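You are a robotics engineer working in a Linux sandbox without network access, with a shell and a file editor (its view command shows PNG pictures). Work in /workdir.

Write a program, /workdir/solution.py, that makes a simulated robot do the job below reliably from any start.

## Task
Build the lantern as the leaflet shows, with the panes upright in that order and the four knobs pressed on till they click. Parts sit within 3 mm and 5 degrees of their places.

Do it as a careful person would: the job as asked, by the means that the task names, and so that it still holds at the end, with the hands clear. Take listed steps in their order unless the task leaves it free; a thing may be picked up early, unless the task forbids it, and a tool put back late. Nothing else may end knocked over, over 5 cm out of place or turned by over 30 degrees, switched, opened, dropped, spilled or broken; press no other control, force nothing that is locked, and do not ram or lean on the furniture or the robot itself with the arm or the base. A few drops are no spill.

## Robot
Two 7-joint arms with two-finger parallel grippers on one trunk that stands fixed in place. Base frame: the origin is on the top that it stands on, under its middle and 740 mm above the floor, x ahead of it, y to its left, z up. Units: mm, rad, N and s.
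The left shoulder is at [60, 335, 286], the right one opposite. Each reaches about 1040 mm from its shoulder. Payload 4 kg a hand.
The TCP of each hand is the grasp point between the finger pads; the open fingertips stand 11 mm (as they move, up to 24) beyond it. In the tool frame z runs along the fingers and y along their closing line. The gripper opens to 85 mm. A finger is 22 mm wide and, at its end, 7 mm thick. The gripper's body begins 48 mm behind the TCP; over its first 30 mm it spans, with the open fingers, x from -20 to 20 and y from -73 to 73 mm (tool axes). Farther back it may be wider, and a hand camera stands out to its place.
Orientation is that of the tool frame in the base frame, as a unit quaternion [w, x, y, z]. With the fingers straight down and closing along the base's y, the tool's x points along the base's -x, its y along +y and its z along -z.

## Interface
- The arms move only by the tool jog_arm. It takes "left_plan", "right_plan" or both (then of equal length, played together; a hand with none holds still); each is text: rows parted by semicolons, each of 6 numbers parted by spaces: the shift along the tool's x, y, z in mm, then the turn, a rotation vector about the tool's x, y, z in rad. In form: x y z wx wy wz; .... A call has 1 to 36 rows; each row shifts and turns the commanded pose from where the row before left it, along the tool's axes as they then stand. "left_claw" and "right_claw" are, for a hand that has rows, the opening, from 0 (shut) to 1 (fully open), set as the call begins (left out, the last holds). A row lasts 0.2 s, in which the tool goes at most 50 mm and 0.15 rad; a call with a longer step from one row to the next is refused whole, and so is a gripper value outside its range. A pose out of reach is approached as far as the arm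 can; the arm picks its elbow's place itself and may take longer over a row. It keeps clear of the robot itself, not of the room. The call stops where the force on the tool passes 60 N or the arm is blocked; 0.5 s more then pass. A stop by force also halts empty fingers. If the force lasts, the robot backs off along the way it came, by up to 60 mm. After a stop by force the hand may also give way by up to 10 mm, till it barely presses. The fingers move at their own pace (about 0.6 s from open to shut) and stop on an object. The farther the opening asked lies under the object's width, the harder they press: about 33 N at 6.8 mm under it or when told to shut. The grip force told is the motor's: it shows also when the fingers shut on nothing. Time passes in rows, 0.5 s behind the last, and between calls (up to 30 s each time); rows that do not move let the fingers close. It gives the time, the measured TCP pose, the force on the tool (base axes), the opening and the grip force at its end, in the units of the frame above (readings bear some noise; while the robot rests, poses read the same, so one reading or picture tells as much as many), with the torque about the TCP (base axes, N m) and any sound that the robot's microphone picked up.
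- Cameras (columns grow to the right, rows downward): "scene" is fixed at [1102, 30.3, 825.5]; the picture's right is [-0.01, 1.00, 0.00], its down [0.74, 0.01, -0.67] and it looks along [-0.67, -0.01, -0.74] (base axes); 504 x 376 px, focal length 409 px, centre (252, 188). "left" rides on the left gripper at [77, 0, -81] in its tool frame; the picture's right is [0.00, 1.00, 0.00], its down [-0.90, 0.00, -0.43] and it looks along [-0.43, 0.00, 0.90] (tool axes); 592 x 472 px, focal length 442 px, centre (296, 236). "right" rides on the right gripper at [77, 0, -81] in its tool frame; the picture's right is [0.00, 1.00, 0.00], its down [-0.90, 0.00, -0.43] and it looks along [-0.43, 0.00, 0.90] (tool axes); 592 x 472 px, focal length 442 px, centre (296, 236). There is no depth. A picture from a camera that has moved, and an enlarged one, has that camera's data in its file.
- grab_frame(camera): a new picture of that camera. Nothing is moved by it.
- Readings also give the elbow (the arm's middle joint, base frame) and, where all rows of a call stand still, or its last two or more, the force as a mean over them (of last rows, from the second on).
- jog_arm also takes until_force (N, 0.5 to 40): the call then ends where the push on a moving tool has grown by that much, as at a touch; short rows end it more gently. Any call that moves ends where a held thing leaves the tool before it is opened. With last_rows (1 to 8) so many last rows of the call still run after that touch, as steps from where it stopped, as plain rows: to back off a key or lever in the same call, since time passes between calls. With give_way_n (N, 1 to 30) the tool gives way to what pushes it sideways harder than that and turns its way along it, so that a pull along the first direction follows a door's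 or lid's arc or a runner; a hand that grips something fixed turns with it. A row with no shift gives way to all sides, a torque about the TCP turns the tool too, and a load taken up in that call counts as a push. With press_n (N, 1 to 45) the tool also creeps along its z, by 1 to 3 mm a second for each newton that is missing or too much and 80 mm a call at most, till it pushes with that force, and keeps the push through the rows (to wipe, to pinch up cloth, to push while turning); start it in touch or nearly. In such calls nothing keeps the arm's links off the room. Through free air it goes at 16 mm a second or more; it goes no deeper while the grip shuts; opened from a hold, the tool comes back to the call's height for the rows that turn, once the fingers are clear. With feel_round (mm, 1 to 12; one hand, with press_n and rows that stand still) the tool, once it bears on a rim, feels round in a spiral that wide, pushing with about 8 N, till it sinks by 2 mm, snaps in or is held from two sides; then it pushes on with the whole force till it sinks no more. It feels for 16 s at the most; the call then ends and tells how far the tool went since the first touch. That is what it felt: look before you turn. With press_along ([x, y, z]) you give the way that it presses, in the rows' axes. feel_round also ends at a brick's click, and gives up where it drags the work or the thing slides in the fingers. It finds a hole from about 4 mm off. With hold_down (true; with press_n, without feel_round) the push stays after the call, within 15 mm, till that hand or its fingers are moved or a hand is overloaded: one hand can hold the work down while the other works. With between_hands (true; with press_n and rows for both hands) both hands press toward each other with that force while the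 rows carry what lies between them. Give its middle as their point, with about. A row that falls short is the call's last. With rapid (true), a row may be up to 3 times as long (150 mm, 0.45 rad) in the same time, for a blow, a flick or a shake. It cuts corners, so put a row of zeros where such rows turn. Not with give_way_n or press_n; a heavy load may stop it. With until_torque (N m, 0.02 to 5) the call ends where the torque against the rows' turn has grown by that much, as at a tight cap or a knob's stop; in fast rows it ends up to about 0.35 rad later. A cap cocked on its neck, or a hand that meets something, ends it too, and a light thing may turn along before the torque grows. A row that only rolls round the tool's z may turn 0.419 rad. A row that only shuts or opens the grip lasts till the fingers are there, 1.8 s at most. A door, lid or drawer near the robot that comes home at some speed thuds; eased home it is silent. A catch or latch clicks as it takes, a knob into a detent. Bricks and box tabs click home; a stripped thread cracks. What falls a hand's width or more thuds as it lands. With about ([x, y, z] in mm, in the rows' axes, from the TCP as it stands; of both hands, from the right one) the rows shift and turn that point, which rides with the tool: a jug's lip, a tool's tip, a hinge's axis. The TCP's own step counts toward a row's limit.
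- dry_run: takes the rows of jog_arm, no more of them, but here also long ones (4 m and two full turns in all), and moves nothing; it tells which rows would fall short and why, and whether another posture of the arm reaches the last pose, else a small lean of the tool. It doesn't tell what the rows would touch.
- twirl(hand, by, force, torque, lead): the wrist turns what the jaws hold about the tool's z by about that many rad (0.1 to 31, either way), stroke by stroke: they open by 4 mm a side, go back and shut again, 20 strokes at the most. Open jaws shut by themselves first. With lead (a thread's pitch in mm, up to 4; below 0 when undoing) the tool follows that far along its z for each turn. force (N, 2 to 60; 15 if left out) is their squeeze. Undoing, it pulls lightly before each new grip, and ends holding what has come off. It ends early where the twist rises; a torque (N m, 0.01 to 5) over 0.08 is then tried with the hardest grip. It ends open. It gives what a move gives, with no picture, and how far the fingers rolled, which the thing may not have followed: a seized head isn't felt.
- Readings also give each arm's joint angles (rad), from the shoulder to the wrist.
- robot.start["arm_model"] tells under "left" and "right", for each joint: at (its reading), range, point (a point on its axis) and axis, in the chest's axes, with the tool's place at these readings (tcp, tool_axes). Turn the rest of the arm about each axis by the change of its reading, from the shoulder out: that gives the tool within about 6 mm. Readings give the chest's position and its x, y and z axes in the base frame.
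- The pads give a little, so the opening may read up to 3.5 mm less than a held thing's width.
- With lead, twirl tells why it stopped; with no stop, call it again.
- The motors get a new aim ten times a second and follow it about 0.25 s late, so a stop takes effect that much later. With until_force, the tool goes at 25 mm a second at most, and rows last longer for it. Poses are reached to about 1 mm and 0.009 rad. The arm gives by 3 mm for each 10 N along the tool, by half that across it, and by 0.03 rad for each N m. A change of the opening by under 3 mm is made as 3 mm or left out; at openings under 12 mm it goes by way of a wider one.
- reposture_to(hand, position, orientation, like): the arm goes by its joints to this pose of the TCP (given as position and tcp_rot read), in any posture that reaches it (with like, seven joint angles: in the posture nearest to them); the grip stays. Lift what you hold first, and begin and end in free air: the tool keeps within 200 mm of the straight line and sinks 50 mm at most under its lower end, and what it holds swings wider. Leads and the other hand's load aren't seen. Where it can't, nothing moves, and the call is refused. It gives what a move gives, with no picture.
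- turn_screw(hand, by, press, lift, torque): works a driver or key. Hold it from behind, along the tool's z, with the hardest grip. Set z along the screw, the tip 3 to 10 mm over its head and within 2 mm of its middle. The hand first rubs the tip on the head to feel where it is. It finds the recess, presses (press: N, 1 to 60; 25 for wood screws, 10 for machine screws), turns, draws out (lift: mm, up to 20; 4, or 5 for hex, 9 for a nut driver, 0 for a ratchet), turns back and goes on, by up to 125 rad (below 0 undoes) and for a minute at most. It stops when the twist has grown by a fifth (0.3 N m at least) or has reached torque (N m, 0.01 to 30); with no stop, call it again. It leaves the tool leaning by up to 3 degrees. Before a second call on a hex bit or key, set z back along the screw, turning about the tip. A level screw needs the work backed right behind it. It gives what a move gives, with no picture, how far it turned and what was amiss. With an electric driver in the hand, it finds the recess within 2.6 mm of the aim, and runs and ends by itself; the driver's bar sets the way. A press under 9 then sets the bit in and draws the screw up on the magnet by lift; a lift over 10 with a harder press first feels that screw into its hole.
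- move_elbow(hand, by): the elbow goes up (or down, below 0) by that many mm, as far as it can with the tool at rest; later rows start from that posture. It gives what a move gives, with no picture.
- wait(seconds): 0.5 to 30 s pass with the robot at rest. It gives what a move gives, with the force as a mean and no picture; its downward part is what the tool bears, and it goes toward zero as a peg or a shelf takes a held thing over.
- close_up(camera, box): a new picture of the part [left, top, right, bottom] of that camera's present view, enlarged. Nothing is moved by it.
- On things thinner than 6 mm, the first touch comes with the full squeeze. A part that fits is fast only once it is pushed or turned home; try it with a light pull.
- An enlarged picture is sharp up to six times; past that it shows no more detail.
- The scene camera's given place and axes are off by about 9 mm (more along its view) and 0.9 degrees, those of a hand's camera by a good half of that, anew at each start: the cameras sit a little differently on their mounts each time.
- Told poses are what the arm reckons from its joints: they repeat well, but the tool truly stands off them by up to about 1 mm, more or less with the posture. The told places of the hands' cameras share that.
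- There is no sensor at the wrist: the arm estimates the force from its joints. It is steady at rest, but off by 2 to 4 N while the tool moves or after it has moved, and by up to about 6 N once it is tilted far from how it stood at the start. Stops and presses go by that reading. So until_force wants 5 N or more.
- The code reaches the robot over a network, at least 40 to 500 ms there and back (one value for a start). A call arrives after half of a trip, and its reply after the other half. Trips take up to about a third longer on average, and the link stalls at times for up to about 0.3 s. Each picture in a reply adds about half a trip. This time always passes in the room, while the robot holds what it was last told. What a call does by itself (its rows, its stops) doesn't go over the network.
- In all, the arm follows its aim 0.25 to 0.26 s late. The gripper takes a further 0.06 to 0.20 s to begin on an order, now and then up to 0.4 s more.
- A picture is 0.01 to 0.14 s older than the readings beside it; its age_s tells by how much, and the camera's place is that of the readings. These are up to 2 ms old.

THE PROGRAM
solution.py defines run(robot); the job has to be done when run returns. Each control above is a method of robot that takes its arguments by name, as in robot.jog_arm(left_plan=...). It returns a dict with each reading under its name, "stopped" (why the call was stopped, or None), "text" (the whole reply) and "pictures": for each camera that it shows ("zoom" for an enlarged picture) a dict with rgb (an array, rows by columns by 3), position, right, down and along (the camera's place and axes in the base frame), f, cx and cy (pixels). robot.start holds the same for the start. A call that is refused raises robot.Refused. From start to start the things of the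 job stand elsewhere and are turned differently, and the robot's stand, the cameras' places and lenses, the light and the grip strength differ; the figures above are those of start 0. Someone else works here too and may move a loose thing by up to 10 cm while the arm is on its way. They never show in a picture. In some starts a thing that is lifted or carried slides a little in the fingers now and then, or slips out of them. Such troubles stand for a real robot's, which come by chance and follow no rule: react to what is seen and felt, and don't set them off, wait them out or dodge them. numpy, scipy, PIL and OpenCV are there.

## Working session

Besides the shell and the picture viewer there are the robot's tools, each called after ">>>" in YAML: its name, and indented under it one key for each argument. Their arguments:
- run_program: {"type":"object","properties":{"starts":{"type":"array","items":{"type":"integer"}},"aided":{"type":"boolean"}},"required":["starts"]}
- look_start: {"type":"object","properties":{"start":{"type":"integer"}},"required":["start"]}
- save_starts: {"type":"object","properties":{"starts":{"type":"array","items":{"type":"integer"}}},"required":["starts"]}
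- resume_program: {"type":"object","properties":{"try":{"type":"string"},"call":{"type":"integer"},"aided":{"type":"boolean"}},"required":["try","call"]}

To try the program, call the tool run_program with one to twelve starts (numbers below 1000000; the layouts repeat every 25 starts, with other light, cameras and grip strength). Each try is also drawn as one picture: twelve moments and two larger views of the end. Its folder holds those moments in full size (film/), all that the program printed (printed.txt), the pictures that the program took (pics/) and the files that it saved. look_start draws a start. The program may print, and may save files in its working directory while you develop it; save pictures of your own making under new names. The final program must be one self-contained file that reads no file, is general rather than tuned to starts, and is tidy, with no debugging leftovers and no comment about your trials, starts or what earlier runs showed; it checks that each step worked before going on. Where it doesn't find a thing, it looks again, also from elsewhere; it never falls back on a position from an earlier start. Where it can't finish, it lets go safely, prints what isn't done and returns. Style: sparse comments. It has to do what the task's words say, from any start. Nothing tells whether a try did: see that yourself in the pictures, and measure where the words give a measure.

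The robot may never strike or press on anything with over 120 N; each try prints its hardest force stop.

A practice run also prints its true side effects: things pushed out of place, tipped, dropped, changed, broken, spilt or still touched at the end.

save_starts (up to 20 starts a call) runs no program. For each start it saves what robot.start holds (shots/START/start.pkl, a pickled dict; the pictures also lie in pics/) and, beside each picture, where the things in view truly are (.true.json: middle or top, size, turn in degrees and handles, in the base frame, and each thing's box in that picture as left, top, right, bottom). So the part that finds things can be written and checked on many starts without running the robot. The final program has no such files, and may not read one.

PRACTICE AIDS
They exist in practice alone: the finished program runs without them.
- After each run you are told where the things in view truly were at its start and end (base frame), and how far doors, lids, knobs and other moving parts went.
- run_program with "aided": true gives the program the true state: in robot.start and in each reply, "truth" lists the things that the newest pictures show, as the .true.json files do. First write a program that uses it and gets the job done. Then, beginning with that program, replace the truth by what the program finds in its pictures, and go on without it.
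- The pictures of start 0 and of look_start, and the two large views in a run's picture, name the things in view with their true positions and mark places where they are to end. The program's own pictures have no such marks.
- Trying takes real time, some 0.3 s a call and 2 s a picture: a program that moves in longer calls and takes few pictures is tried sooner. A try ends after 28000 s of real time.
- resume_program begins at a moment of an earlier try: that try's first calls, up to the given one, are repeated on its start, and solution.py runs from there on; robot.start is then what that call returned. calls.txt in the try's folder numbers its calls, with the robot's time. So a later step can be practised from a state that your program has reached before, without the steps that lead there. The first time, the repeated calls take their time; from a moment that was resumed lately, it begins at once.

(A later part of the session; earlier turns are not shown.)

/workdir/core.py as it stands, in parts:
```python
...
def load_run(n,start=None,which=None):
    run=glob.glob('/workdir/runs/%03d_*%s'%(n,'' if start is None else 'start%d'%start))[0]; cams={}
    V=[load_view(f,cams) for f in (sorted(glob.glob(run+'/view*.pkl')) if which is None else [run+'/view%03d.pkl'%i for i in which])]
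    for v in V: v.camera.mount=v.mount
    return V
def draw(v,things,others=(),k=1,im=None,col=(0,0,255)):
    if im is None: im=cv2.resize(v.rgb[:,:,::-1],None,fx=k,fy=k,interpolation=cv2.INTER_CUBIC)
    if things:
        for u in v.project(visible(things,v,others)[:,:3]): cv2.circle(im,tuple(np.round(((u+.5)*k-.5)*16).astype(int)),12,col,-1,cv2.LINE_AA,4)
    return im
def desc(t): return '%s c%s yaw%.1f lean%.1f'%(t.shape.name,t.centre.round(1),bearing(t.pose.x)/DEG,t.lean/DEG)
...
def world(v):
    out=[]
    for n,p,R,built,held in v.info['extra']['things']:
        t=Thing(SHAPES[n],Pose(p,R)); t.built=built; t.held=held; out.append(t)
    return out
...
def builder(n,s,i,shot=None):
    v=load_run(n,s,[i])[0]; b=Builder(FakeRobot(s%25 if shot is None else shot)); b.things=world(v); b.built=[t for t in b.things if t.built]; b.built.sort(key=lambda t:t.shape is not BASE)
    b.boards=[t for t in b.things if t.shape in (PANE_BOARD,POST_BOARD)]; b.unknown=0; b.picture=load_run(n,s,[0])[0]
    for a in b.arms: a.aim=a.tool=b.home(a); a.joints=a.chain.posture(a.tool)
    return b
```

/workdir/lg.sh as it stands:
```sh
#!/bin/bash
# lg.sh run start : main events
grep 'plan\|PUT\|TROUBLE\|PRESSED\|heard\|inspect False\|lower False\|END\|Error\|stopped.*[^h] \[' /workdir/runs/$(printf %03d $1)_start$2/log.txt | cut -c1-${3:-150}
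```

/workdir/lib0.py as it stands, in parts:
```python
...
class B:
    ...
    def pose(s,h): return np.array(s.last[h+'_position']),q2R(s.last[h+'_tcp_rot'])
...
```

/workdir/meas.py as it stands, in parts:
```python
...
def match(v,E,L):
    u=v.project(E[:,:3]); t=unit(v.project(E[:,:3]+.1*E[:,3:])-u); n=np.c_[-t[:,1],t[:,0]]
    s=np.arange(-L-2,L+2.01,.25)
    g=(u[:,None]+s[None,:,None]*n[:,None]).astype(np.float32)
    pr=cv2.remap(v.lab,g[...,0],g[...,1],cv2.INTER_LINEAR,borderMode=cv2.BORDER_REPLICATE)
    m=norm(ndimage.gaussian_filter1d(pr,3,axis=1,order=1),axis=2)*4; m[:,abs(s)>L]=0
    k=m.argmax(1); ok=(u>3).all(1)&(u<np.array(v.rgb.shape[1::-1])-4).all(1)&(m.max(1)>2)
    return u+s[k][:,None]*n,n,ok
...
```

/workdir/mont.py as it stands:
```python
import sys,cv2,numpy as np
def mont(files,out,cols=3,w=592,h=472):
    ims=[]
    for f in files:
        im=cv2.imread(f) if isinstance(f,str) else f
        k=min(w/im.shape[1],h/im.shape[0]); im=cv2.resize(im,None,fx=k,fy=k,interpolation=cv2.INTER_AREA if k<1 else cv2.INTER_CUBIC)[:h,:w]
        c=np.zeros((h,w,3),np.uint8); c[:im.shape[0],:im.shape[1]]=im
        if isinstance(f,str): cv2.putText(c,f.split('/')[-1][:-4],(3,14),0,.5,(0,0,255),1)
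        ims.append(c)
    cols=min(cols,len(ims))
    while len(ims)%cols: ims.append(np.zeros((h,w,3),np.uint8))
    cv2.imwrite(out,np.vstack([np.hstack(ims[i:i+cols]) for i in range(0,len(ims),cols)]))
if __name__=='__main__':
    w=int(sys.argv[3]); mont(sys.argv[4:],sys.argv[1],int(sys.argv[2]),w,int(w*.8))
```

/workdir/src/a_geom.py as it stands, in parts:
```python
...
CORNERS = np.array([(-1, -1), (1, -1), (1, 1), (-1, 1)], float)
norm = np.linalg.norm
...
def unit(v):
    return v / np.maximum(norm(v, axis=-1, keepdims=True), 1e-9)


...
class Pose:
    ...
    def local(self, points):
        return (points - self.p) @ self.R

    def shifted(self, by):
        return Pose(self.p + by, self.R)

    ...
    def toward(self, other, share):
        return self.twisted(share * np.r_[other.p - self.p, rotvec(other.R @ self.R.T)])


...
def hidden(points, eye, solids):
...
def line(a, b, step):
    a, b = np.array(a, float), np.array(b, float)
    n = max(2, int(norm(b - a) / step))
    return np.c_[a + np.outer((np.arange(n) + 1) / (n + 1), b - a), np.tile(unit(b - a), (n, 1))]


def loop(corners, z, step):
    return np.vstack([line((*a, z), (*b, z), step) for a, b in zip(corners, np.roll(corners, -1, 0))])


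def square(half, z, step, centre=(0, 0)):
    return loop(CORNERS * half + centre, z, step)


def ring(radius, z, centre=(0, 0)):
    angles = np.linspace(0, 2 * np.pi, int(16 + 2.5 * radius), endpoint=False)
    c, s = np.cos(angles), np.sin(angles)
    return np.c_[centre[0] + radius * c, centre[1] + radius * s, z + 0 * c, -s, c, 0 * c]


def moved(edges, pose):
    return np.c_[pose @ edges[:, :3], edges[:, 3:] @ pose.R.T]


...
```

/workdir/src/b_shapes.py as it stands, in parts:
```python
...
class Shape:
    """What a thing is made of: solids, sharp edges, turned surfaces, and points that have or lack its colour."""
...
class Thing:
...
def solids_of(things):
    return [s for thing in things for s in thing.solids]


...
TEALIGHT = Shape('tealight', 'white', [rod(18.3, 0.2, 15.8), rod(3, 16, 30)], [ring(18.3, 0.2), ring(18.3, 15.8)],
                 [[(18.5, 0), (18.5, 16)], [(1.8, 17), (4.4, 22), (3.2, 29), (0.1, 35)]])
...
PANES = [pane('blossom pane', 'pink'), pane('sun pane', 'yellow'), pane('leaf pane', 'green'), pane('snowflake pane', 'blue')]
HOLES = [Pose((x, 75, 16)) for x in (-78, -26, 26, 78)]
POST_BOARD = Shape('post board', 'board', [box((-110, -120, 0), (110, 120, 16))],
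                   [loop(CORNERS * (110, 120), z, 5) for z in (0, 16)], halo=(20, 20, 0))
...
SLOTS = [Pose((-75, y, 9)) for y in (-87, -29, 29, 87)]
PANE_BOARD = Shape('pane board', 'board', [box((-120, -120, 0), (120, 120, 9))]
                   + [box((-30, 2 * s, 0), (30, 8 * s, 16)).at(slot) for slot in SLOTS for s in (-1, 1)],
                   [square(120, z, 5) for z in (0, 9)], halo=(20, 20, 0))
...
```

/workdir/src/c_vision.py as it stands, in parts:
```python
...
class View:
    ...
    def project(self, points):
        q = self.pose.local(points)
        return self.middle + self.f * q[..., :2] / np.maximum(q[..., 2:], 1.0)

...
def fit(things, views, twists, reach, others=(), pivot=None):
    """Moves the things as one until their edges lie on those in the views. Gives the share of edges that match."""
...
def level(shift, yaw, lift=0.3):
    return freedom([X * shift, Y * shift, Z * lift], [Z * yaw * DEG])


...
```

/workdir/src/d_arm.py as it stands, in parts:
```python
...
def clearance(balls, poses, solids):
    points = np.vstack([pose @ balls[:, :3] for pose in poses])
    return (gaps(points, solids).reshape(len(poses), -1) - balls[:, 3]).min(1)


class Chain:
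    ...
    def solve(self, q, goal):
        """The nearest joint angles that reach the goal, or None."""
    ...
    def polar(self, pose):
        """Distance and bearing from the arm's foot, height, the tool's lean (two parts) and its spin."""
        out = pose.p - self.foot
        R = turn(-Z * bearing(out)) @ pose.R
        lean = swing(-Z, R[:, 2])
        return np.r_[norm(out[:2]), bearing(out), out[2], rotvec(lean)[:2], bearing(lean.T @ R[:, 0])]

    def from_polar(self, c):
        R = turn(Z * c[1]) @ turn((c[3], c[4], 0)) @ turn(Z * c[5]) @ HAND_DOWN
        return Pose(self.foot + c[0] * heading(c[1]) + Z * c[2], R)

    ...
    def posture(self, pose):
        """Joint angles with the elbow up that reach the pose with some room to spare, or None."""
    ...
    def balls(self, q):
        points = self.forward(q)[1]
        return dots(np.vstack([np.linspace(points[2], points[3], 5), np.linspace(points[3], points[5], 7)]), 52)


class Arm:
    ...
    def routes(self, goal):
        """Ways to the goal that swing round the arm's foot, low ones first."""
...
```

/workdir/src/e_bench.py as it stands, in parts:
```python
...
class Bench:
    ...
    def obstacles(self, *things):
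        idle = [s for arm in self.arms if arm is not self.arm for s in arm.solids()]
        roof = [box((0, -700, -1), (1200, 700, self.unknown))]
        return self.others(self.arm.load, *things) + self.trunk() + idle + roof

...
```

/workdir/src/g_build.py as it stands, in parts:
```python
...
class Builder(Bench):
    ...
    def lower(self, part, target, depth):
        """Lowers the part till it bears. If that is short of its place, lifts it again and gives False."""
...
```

View /workdir/v/a.png

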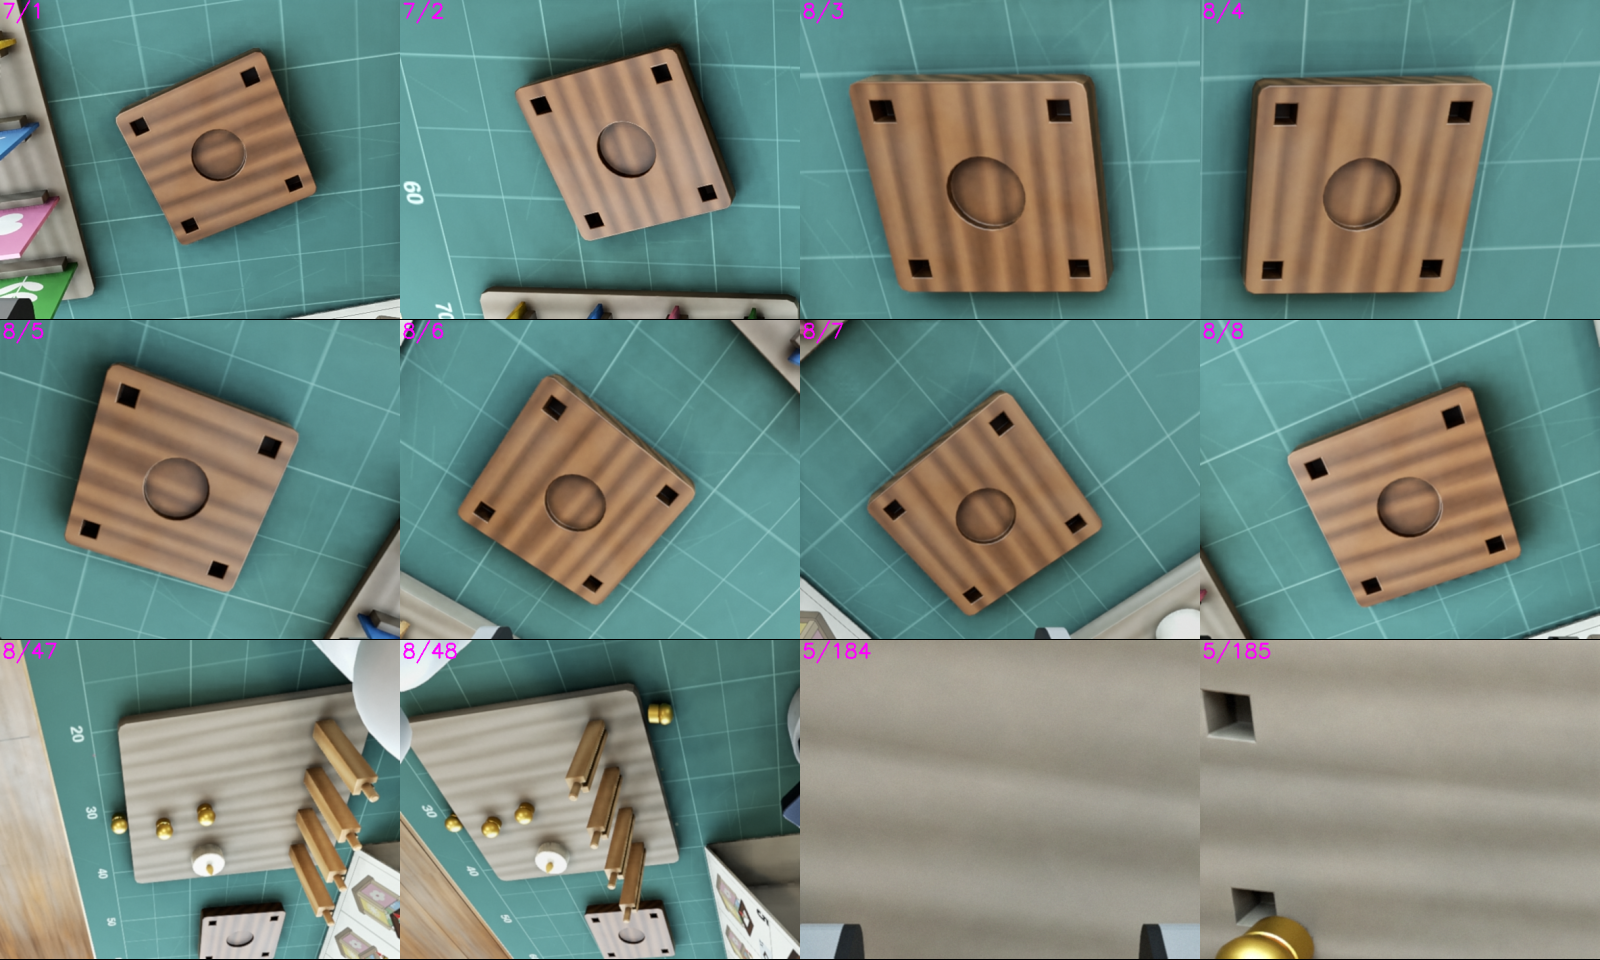

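```bash
cd /workdir
grep -h 'dry_run' runs/016_start{9,8,5,7,18}/log.txt | cut -c1-210 | awk 'NR%4==1' | head -14; grep 'PUT True leaf' runs/016_start5/log.txt | cut -c1-140; cat > t.py <<'E'
from core import *
for s in (9,8,18):
    for f in sorted(glob.glob('runs/016_start%d/state*'%s))[::2]:
        S=pickle.load(open(f,'rb')); r=S['arms'][0][6]; print(s,S['calls'],np.array(r['right_joint angles']))
print(S['start']['arm_model']['right']['range'], S['start']['arm_model']['left']['range'])
b=builder(16,9,46); c=b.arms[1].chain
print(c.posture(c.from_polar([748.25,-0.45,57.97,-0.35,-0.99,-0.34])))
v=load_run(16,9,[47])[0]; t=Pose(*v.info['extra']['tool']); print(c.polar(t),c.posture(t))
ims=[]
for n,s,i in ((16,8,0),(16,9,0),(16,9,104),(16,9,105)):
    v=load_run(n,s,[i])[0]
    if i==0: v.camera.mount=Pose(*pickle.load(open(sorted(glob.glob('runs/016_start%d/state*'%s))[0],'rb'))['scene'])
    im=draw(v,[],k=2)
    for r,z in ((52,0),(52,100),(25,200),(25,300)):
        for u in v.project(ring(r,z)[:,:3]): cv2.circle(im,tuple(np.round(u*2).astype(int)),1,(0,0,255),-1)
    ims.append(im[:400,200:700] if i==0 else im)
mont(ims,'v/a.png',4,450,360)
E
python3 t.py
```

```text
[c321 t687 v91]     dry_run None ['right hand would fall short: row 1 (row 1: joint 1 at its end (1 is at the shoulder); short by 19.0 mm and 0.0 rad; another posture of the arm reaches the last pose)']
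[c402 t814 v156] PUT True leaf pane c[420.   98.3  70. ] yaw21.2 lean0.1/72 [0.07 0.07 1.18] [-0.11  0.09 -0.03]
9 44 [ 2.42 -0.48  0.77  1.58  0.34  1.9   0.71]
9 247 [ 2.68 -0.57  2.08  1.96  0.61  0.98 -1.24]
9 309 [ 2.83 -0.87  1.79  1.76  0.89  1.28 -1.61]
8 144 [ 2.61 -0.33  0.05  1.94  0.34  1.66  1.22]
8 205 [ 0.61  0.48 -0.08  1.74  0.05  0.93  0.04]
8 274 [ 0.65  0.5  -0.28  1.74  0.15  0.93 -1.82]
8 335 [-1.9  -0.65 -2.42  1.58 -0.47  1.09  0.36]
8 389 [-1.97 -0.72 -2.2   1.57 -0.62  1.18  0.67]
8 465 [-2.59 -0.17 -1.8   1.43 -0.17  1.67  0.27]
18 45 [ 0.35  0.39 -0.98  1.2   0.08  1.97  2.38]
18 100 [ 0.39  0.44  0.27  1.82 -0.15  0.9  -0.33]
18 172 [ 0.36  0.53  0.01  1.62 -0.01  0.99 -0.61]
18 230 [ 0.3   0.52  0.21  1.68 -0.13  0.96 -0.32]
18 285 [ 0.43  0.6   0.2   1.53 -0.13  1.03 -0.47]
18 341 [ 0.72  0.42  0.39  1.77  0.    0.77 -0.65]
[[-3.05433, 3.05433], [-2.19911, 2.19911], [-3.05433, 3.05433], [0.03491, 2.53073], [-3.05433, 3.05433], [-2.04204, 2.04204], [-3.05433, 3.05433]] [[-3.05433, 3.05433], [-2.19911, 2.19911], [-3.05433, 3.05433], [0.03491, 2.53073], [-3.05433, 3.05433], [-2.04204, 2.04204], [-3.05433, 3.05433]]
[-0.08  1.16 -0.58  1.62  0.46 -0.42  0.34]
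[788.71  -1.01  53.86  -0.3   -1.02  -0.3 ] [ 0.57  1.19 -0.51  1.5   0.42 -0.41  0.29]
```

View /workdir/v/a.png

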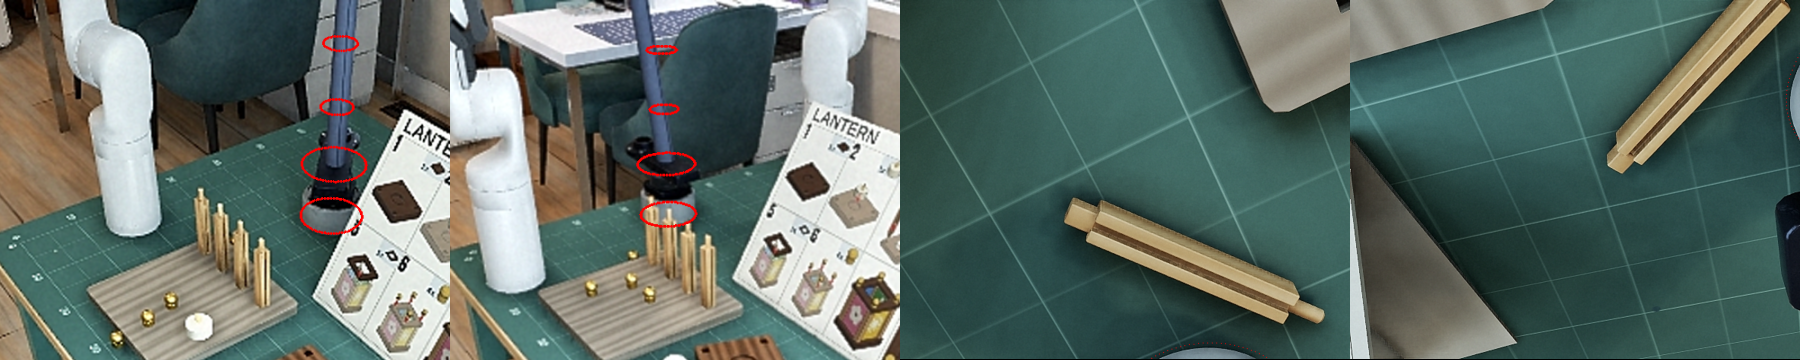

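```bash
cd /workdir; cat > t.py <<'E'
from core import *
def why(b,goal,width,q=None):
    a=b.arm; solids=b.obstacles()
    if q is not None: a.joints=a.chain.solve(np.array(q),a.tool)
    print('q',a.joints,'goal q',a.chain.posture(goal))
    bulk=np.vstack([a.bulk(),a.bulk(width)]); ends=clearance(bulk,[a.aim,goal],solids); print('ends',ends,clearance(a.bulk(width),[goal],solids)); out=[]
    for path in a.routes(goal):
        dense=[x.toward(y,s) for x,y in zip([a.aim]+path,path) for s in (.5,1)]
        away=np.array([[norm(p.p-e.p) for e in (a.aim,goal)] for p in dense])
        needed=np.minimum(25,(ends-1.5+.12*np.maximum(away-30,0)).min(1))
        c=clearance(bulk,dense,solids)-needed
        q=a.joints; f='ok'
        for k,p in enumerate(path):
            q2=a.chain.solve(q,p)
            if q2 is None: f='ik@%d/%d%s'%(k,len(path),q.round(1)); break
            q=q2
            if clearance(a.chain.balls(q),[Pose()],solids)[0]<10: f='link@%d/%d'%(k,len(path)); break
        out.append('%.0f@%.2f %s'%(c.min(),c.argmin()/len(c),f))
    print(out[::3])
b=builder(16,9,25); v=load_run(16,9,[25])[0]; a=b.arm; a.aim=a.tool=Pose(*v.info['extra']['tool']); a.joints=a.chain.posture(a.tool)
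g=a.chain.from_polar([542.06,0.22,33.43,-0.8,-0.18,1.56]); why(b,g.shifted(-50*g.z),51)
print([desc(t) for t in b.things if t.shape is TEALIGHT])
E
python3 t.py; ./lg.sh 16 8 140 | sed -n '/c507/,$p' | grep plan;  grep -B3 'no free way' runs/016_start8/log.txt | cut -c1-140 | head -4; sed -n '/^\[c144/p' runs/016_start8/log.txt | cut -c1-120 | grep -c 'no way'
```

```text
q [ 0.77  0.52  0.28  1.92  0.33  0.66 -2.46] goal q [0.98 1.02 0.49 1.49 0.47 0.95 0.79]
ends [69.3  21.17] [21.17]
['-1@0.81 ok', '1@0.98 ok', '2@0.98 ok', '1@0.99 ok', '2@0.98 ok']
[]
[c516 t1064 v175] plan 29.51 left tilt None [ 2.47 19.69  8.49] 37 [477.63  -1.48  27.75  -0.17   0.2    0.69] cpu 174
[c545 t1148 v180] plan 14.59 right tilt 75 [ 5.   18.66 18.18] 33.4 [501.37   0.47  29.38   0.08  -0.15  -0.28] cpu 221
[c569 t1217 v185] plan 8.99 right tilt 30 [ 3.82 14.26 27.57] 33.4 [552.9    0.51  26.97   0.26  -0.86   0.29] cpu 243
[c578 t1254 v188] plan 10.45 right tilt 60 [ 0.   17.32 23.  ] 33.4 [557.8    0.51  28.77   0.12  -0.36  -2.85] cpu 268
    _, target, opening = self.planner(part).place(arm, grasp, self.places(part, grasp))
[c342 t724 v116] plan 0.67 right tilt 0 [ 0.  0. 92.] 17 [676.67   0.6  101.29   0.02   0.     0.11] cpu 128
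[c350 t741 v117] took sun pane c[619.8  49.7  89. ] yaw40.6 lean1.4/-51 width 2.9
[c350 t741 v117]   no way to [442.06   0.76 257.15   0.     0.    -1.56]
[c350 t741 v117] TROUBLE the right arm found no free way
11
```

```bash
cd /workdir; cat > t.py <<'E'
from core import *
import re
ims=[];M={}
xs,zs=np.meshgrid(np.arange(-40,40.1,.25),np.arange(103,-4.1,-.25))
for sh in PANES:
    best=None
    for s in (5,7,18):
        for l in open('runs/016_start%d/log.txt'%s):
            m=re.match(r'\[c\d+ t\d+ v(\d+)\] inspect True '+sh.name,l)
            if m:
                i=int(m[1]); V=load_run(16,s,[i-1,i,i+1]); W=world(V[2]); p=[t for t in W if t.shape is sh][0]
                for v in V[:2]:
                    c=abs(unit(v.pose.p-p.centre)@p.pose.y)-2*hidden(p.pose@sh.inside,v.pose.p,solids_of([t for t in W if t is not p and t.shape in PANES])).mean()
                    if best is None or c>best[0]: best=(c,v,p)
    c,v,p=best
    u=v.project(p.pose@np.stack([xs,0*xs+1.5*np.sign((v.pose.p-p.centre)@p.pose.y),zs],-1)).astype(np.float32)
    im=cv2.remap(v.rgb[:,:,::-1].copy(),u,None,cv2.INTER_CUBIC); M[sh.name]=im.copy()
    for z in range(0,100,10): cv2.line(im,(0,(103-z)*4),(14,(103-z)*4),(0,0,0)); cv2.putText(im,str(z),(15,(103-z)*4+4),0,.4,(0,0,0))
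    cv2.line(im,(0,214),(320,214),(0,0,255)); ims.append(im)
pickle.dump(M,open('v/motifs.pkl','wb'))
v=load_run(16,5,[185])[0]; W=world(v); pb=[t for t in W if t.shape is POST_BOARD][0]
sh=Shape('x','board',POST_BOARD.solids,[square(5.5,16,1.5,h.p[:2]) for h in HOLES]); t=Thing(sh,pb.pose); print(fit([t],[v],level(1,.3),3),pb.pose.local(t.pose.p)); ims.append(draw(v,[t],k=2)[100:944,:600])
for l in open('runs/016_start5/log.txt'):
    m=re.match(r'\[c\d+ t\d+ v(\d+)\] inspect True snow',l)
    if m: i=int(m[1])
v=load_run(16,5,[i])[0]; W=world(v); pb=[t for t in W if t.shape is PANE_BOARD][0]
sh=Shape('x','board',PANE_BOARD.solids,[moved(loop(CORNERS*(30,3)+(0,5*s),16,2),slot) for slot in SLOTS for s in (-1,1)]); t=Thing(sh,pb.pose); print(fit([t],[v],level(1,.3),3),pb.pose.local(t.pose.p)); ims.append(draw(v,[t],k=2))
a=np.hstack(ims[:4]); b=np.hstack([cv2.resize(ims[4],(440,620)),cv2.resize(ims[5],(a.shape[1]-440,620))]); cv2.imwrite('v/a.png',np.vstack([a,b]))
E
python3 t.py
```

```text
0.8282944560050964 [-0.65  0.4   0.06]
0.7725627422332764 [-0.77  0.36  0.07]
```

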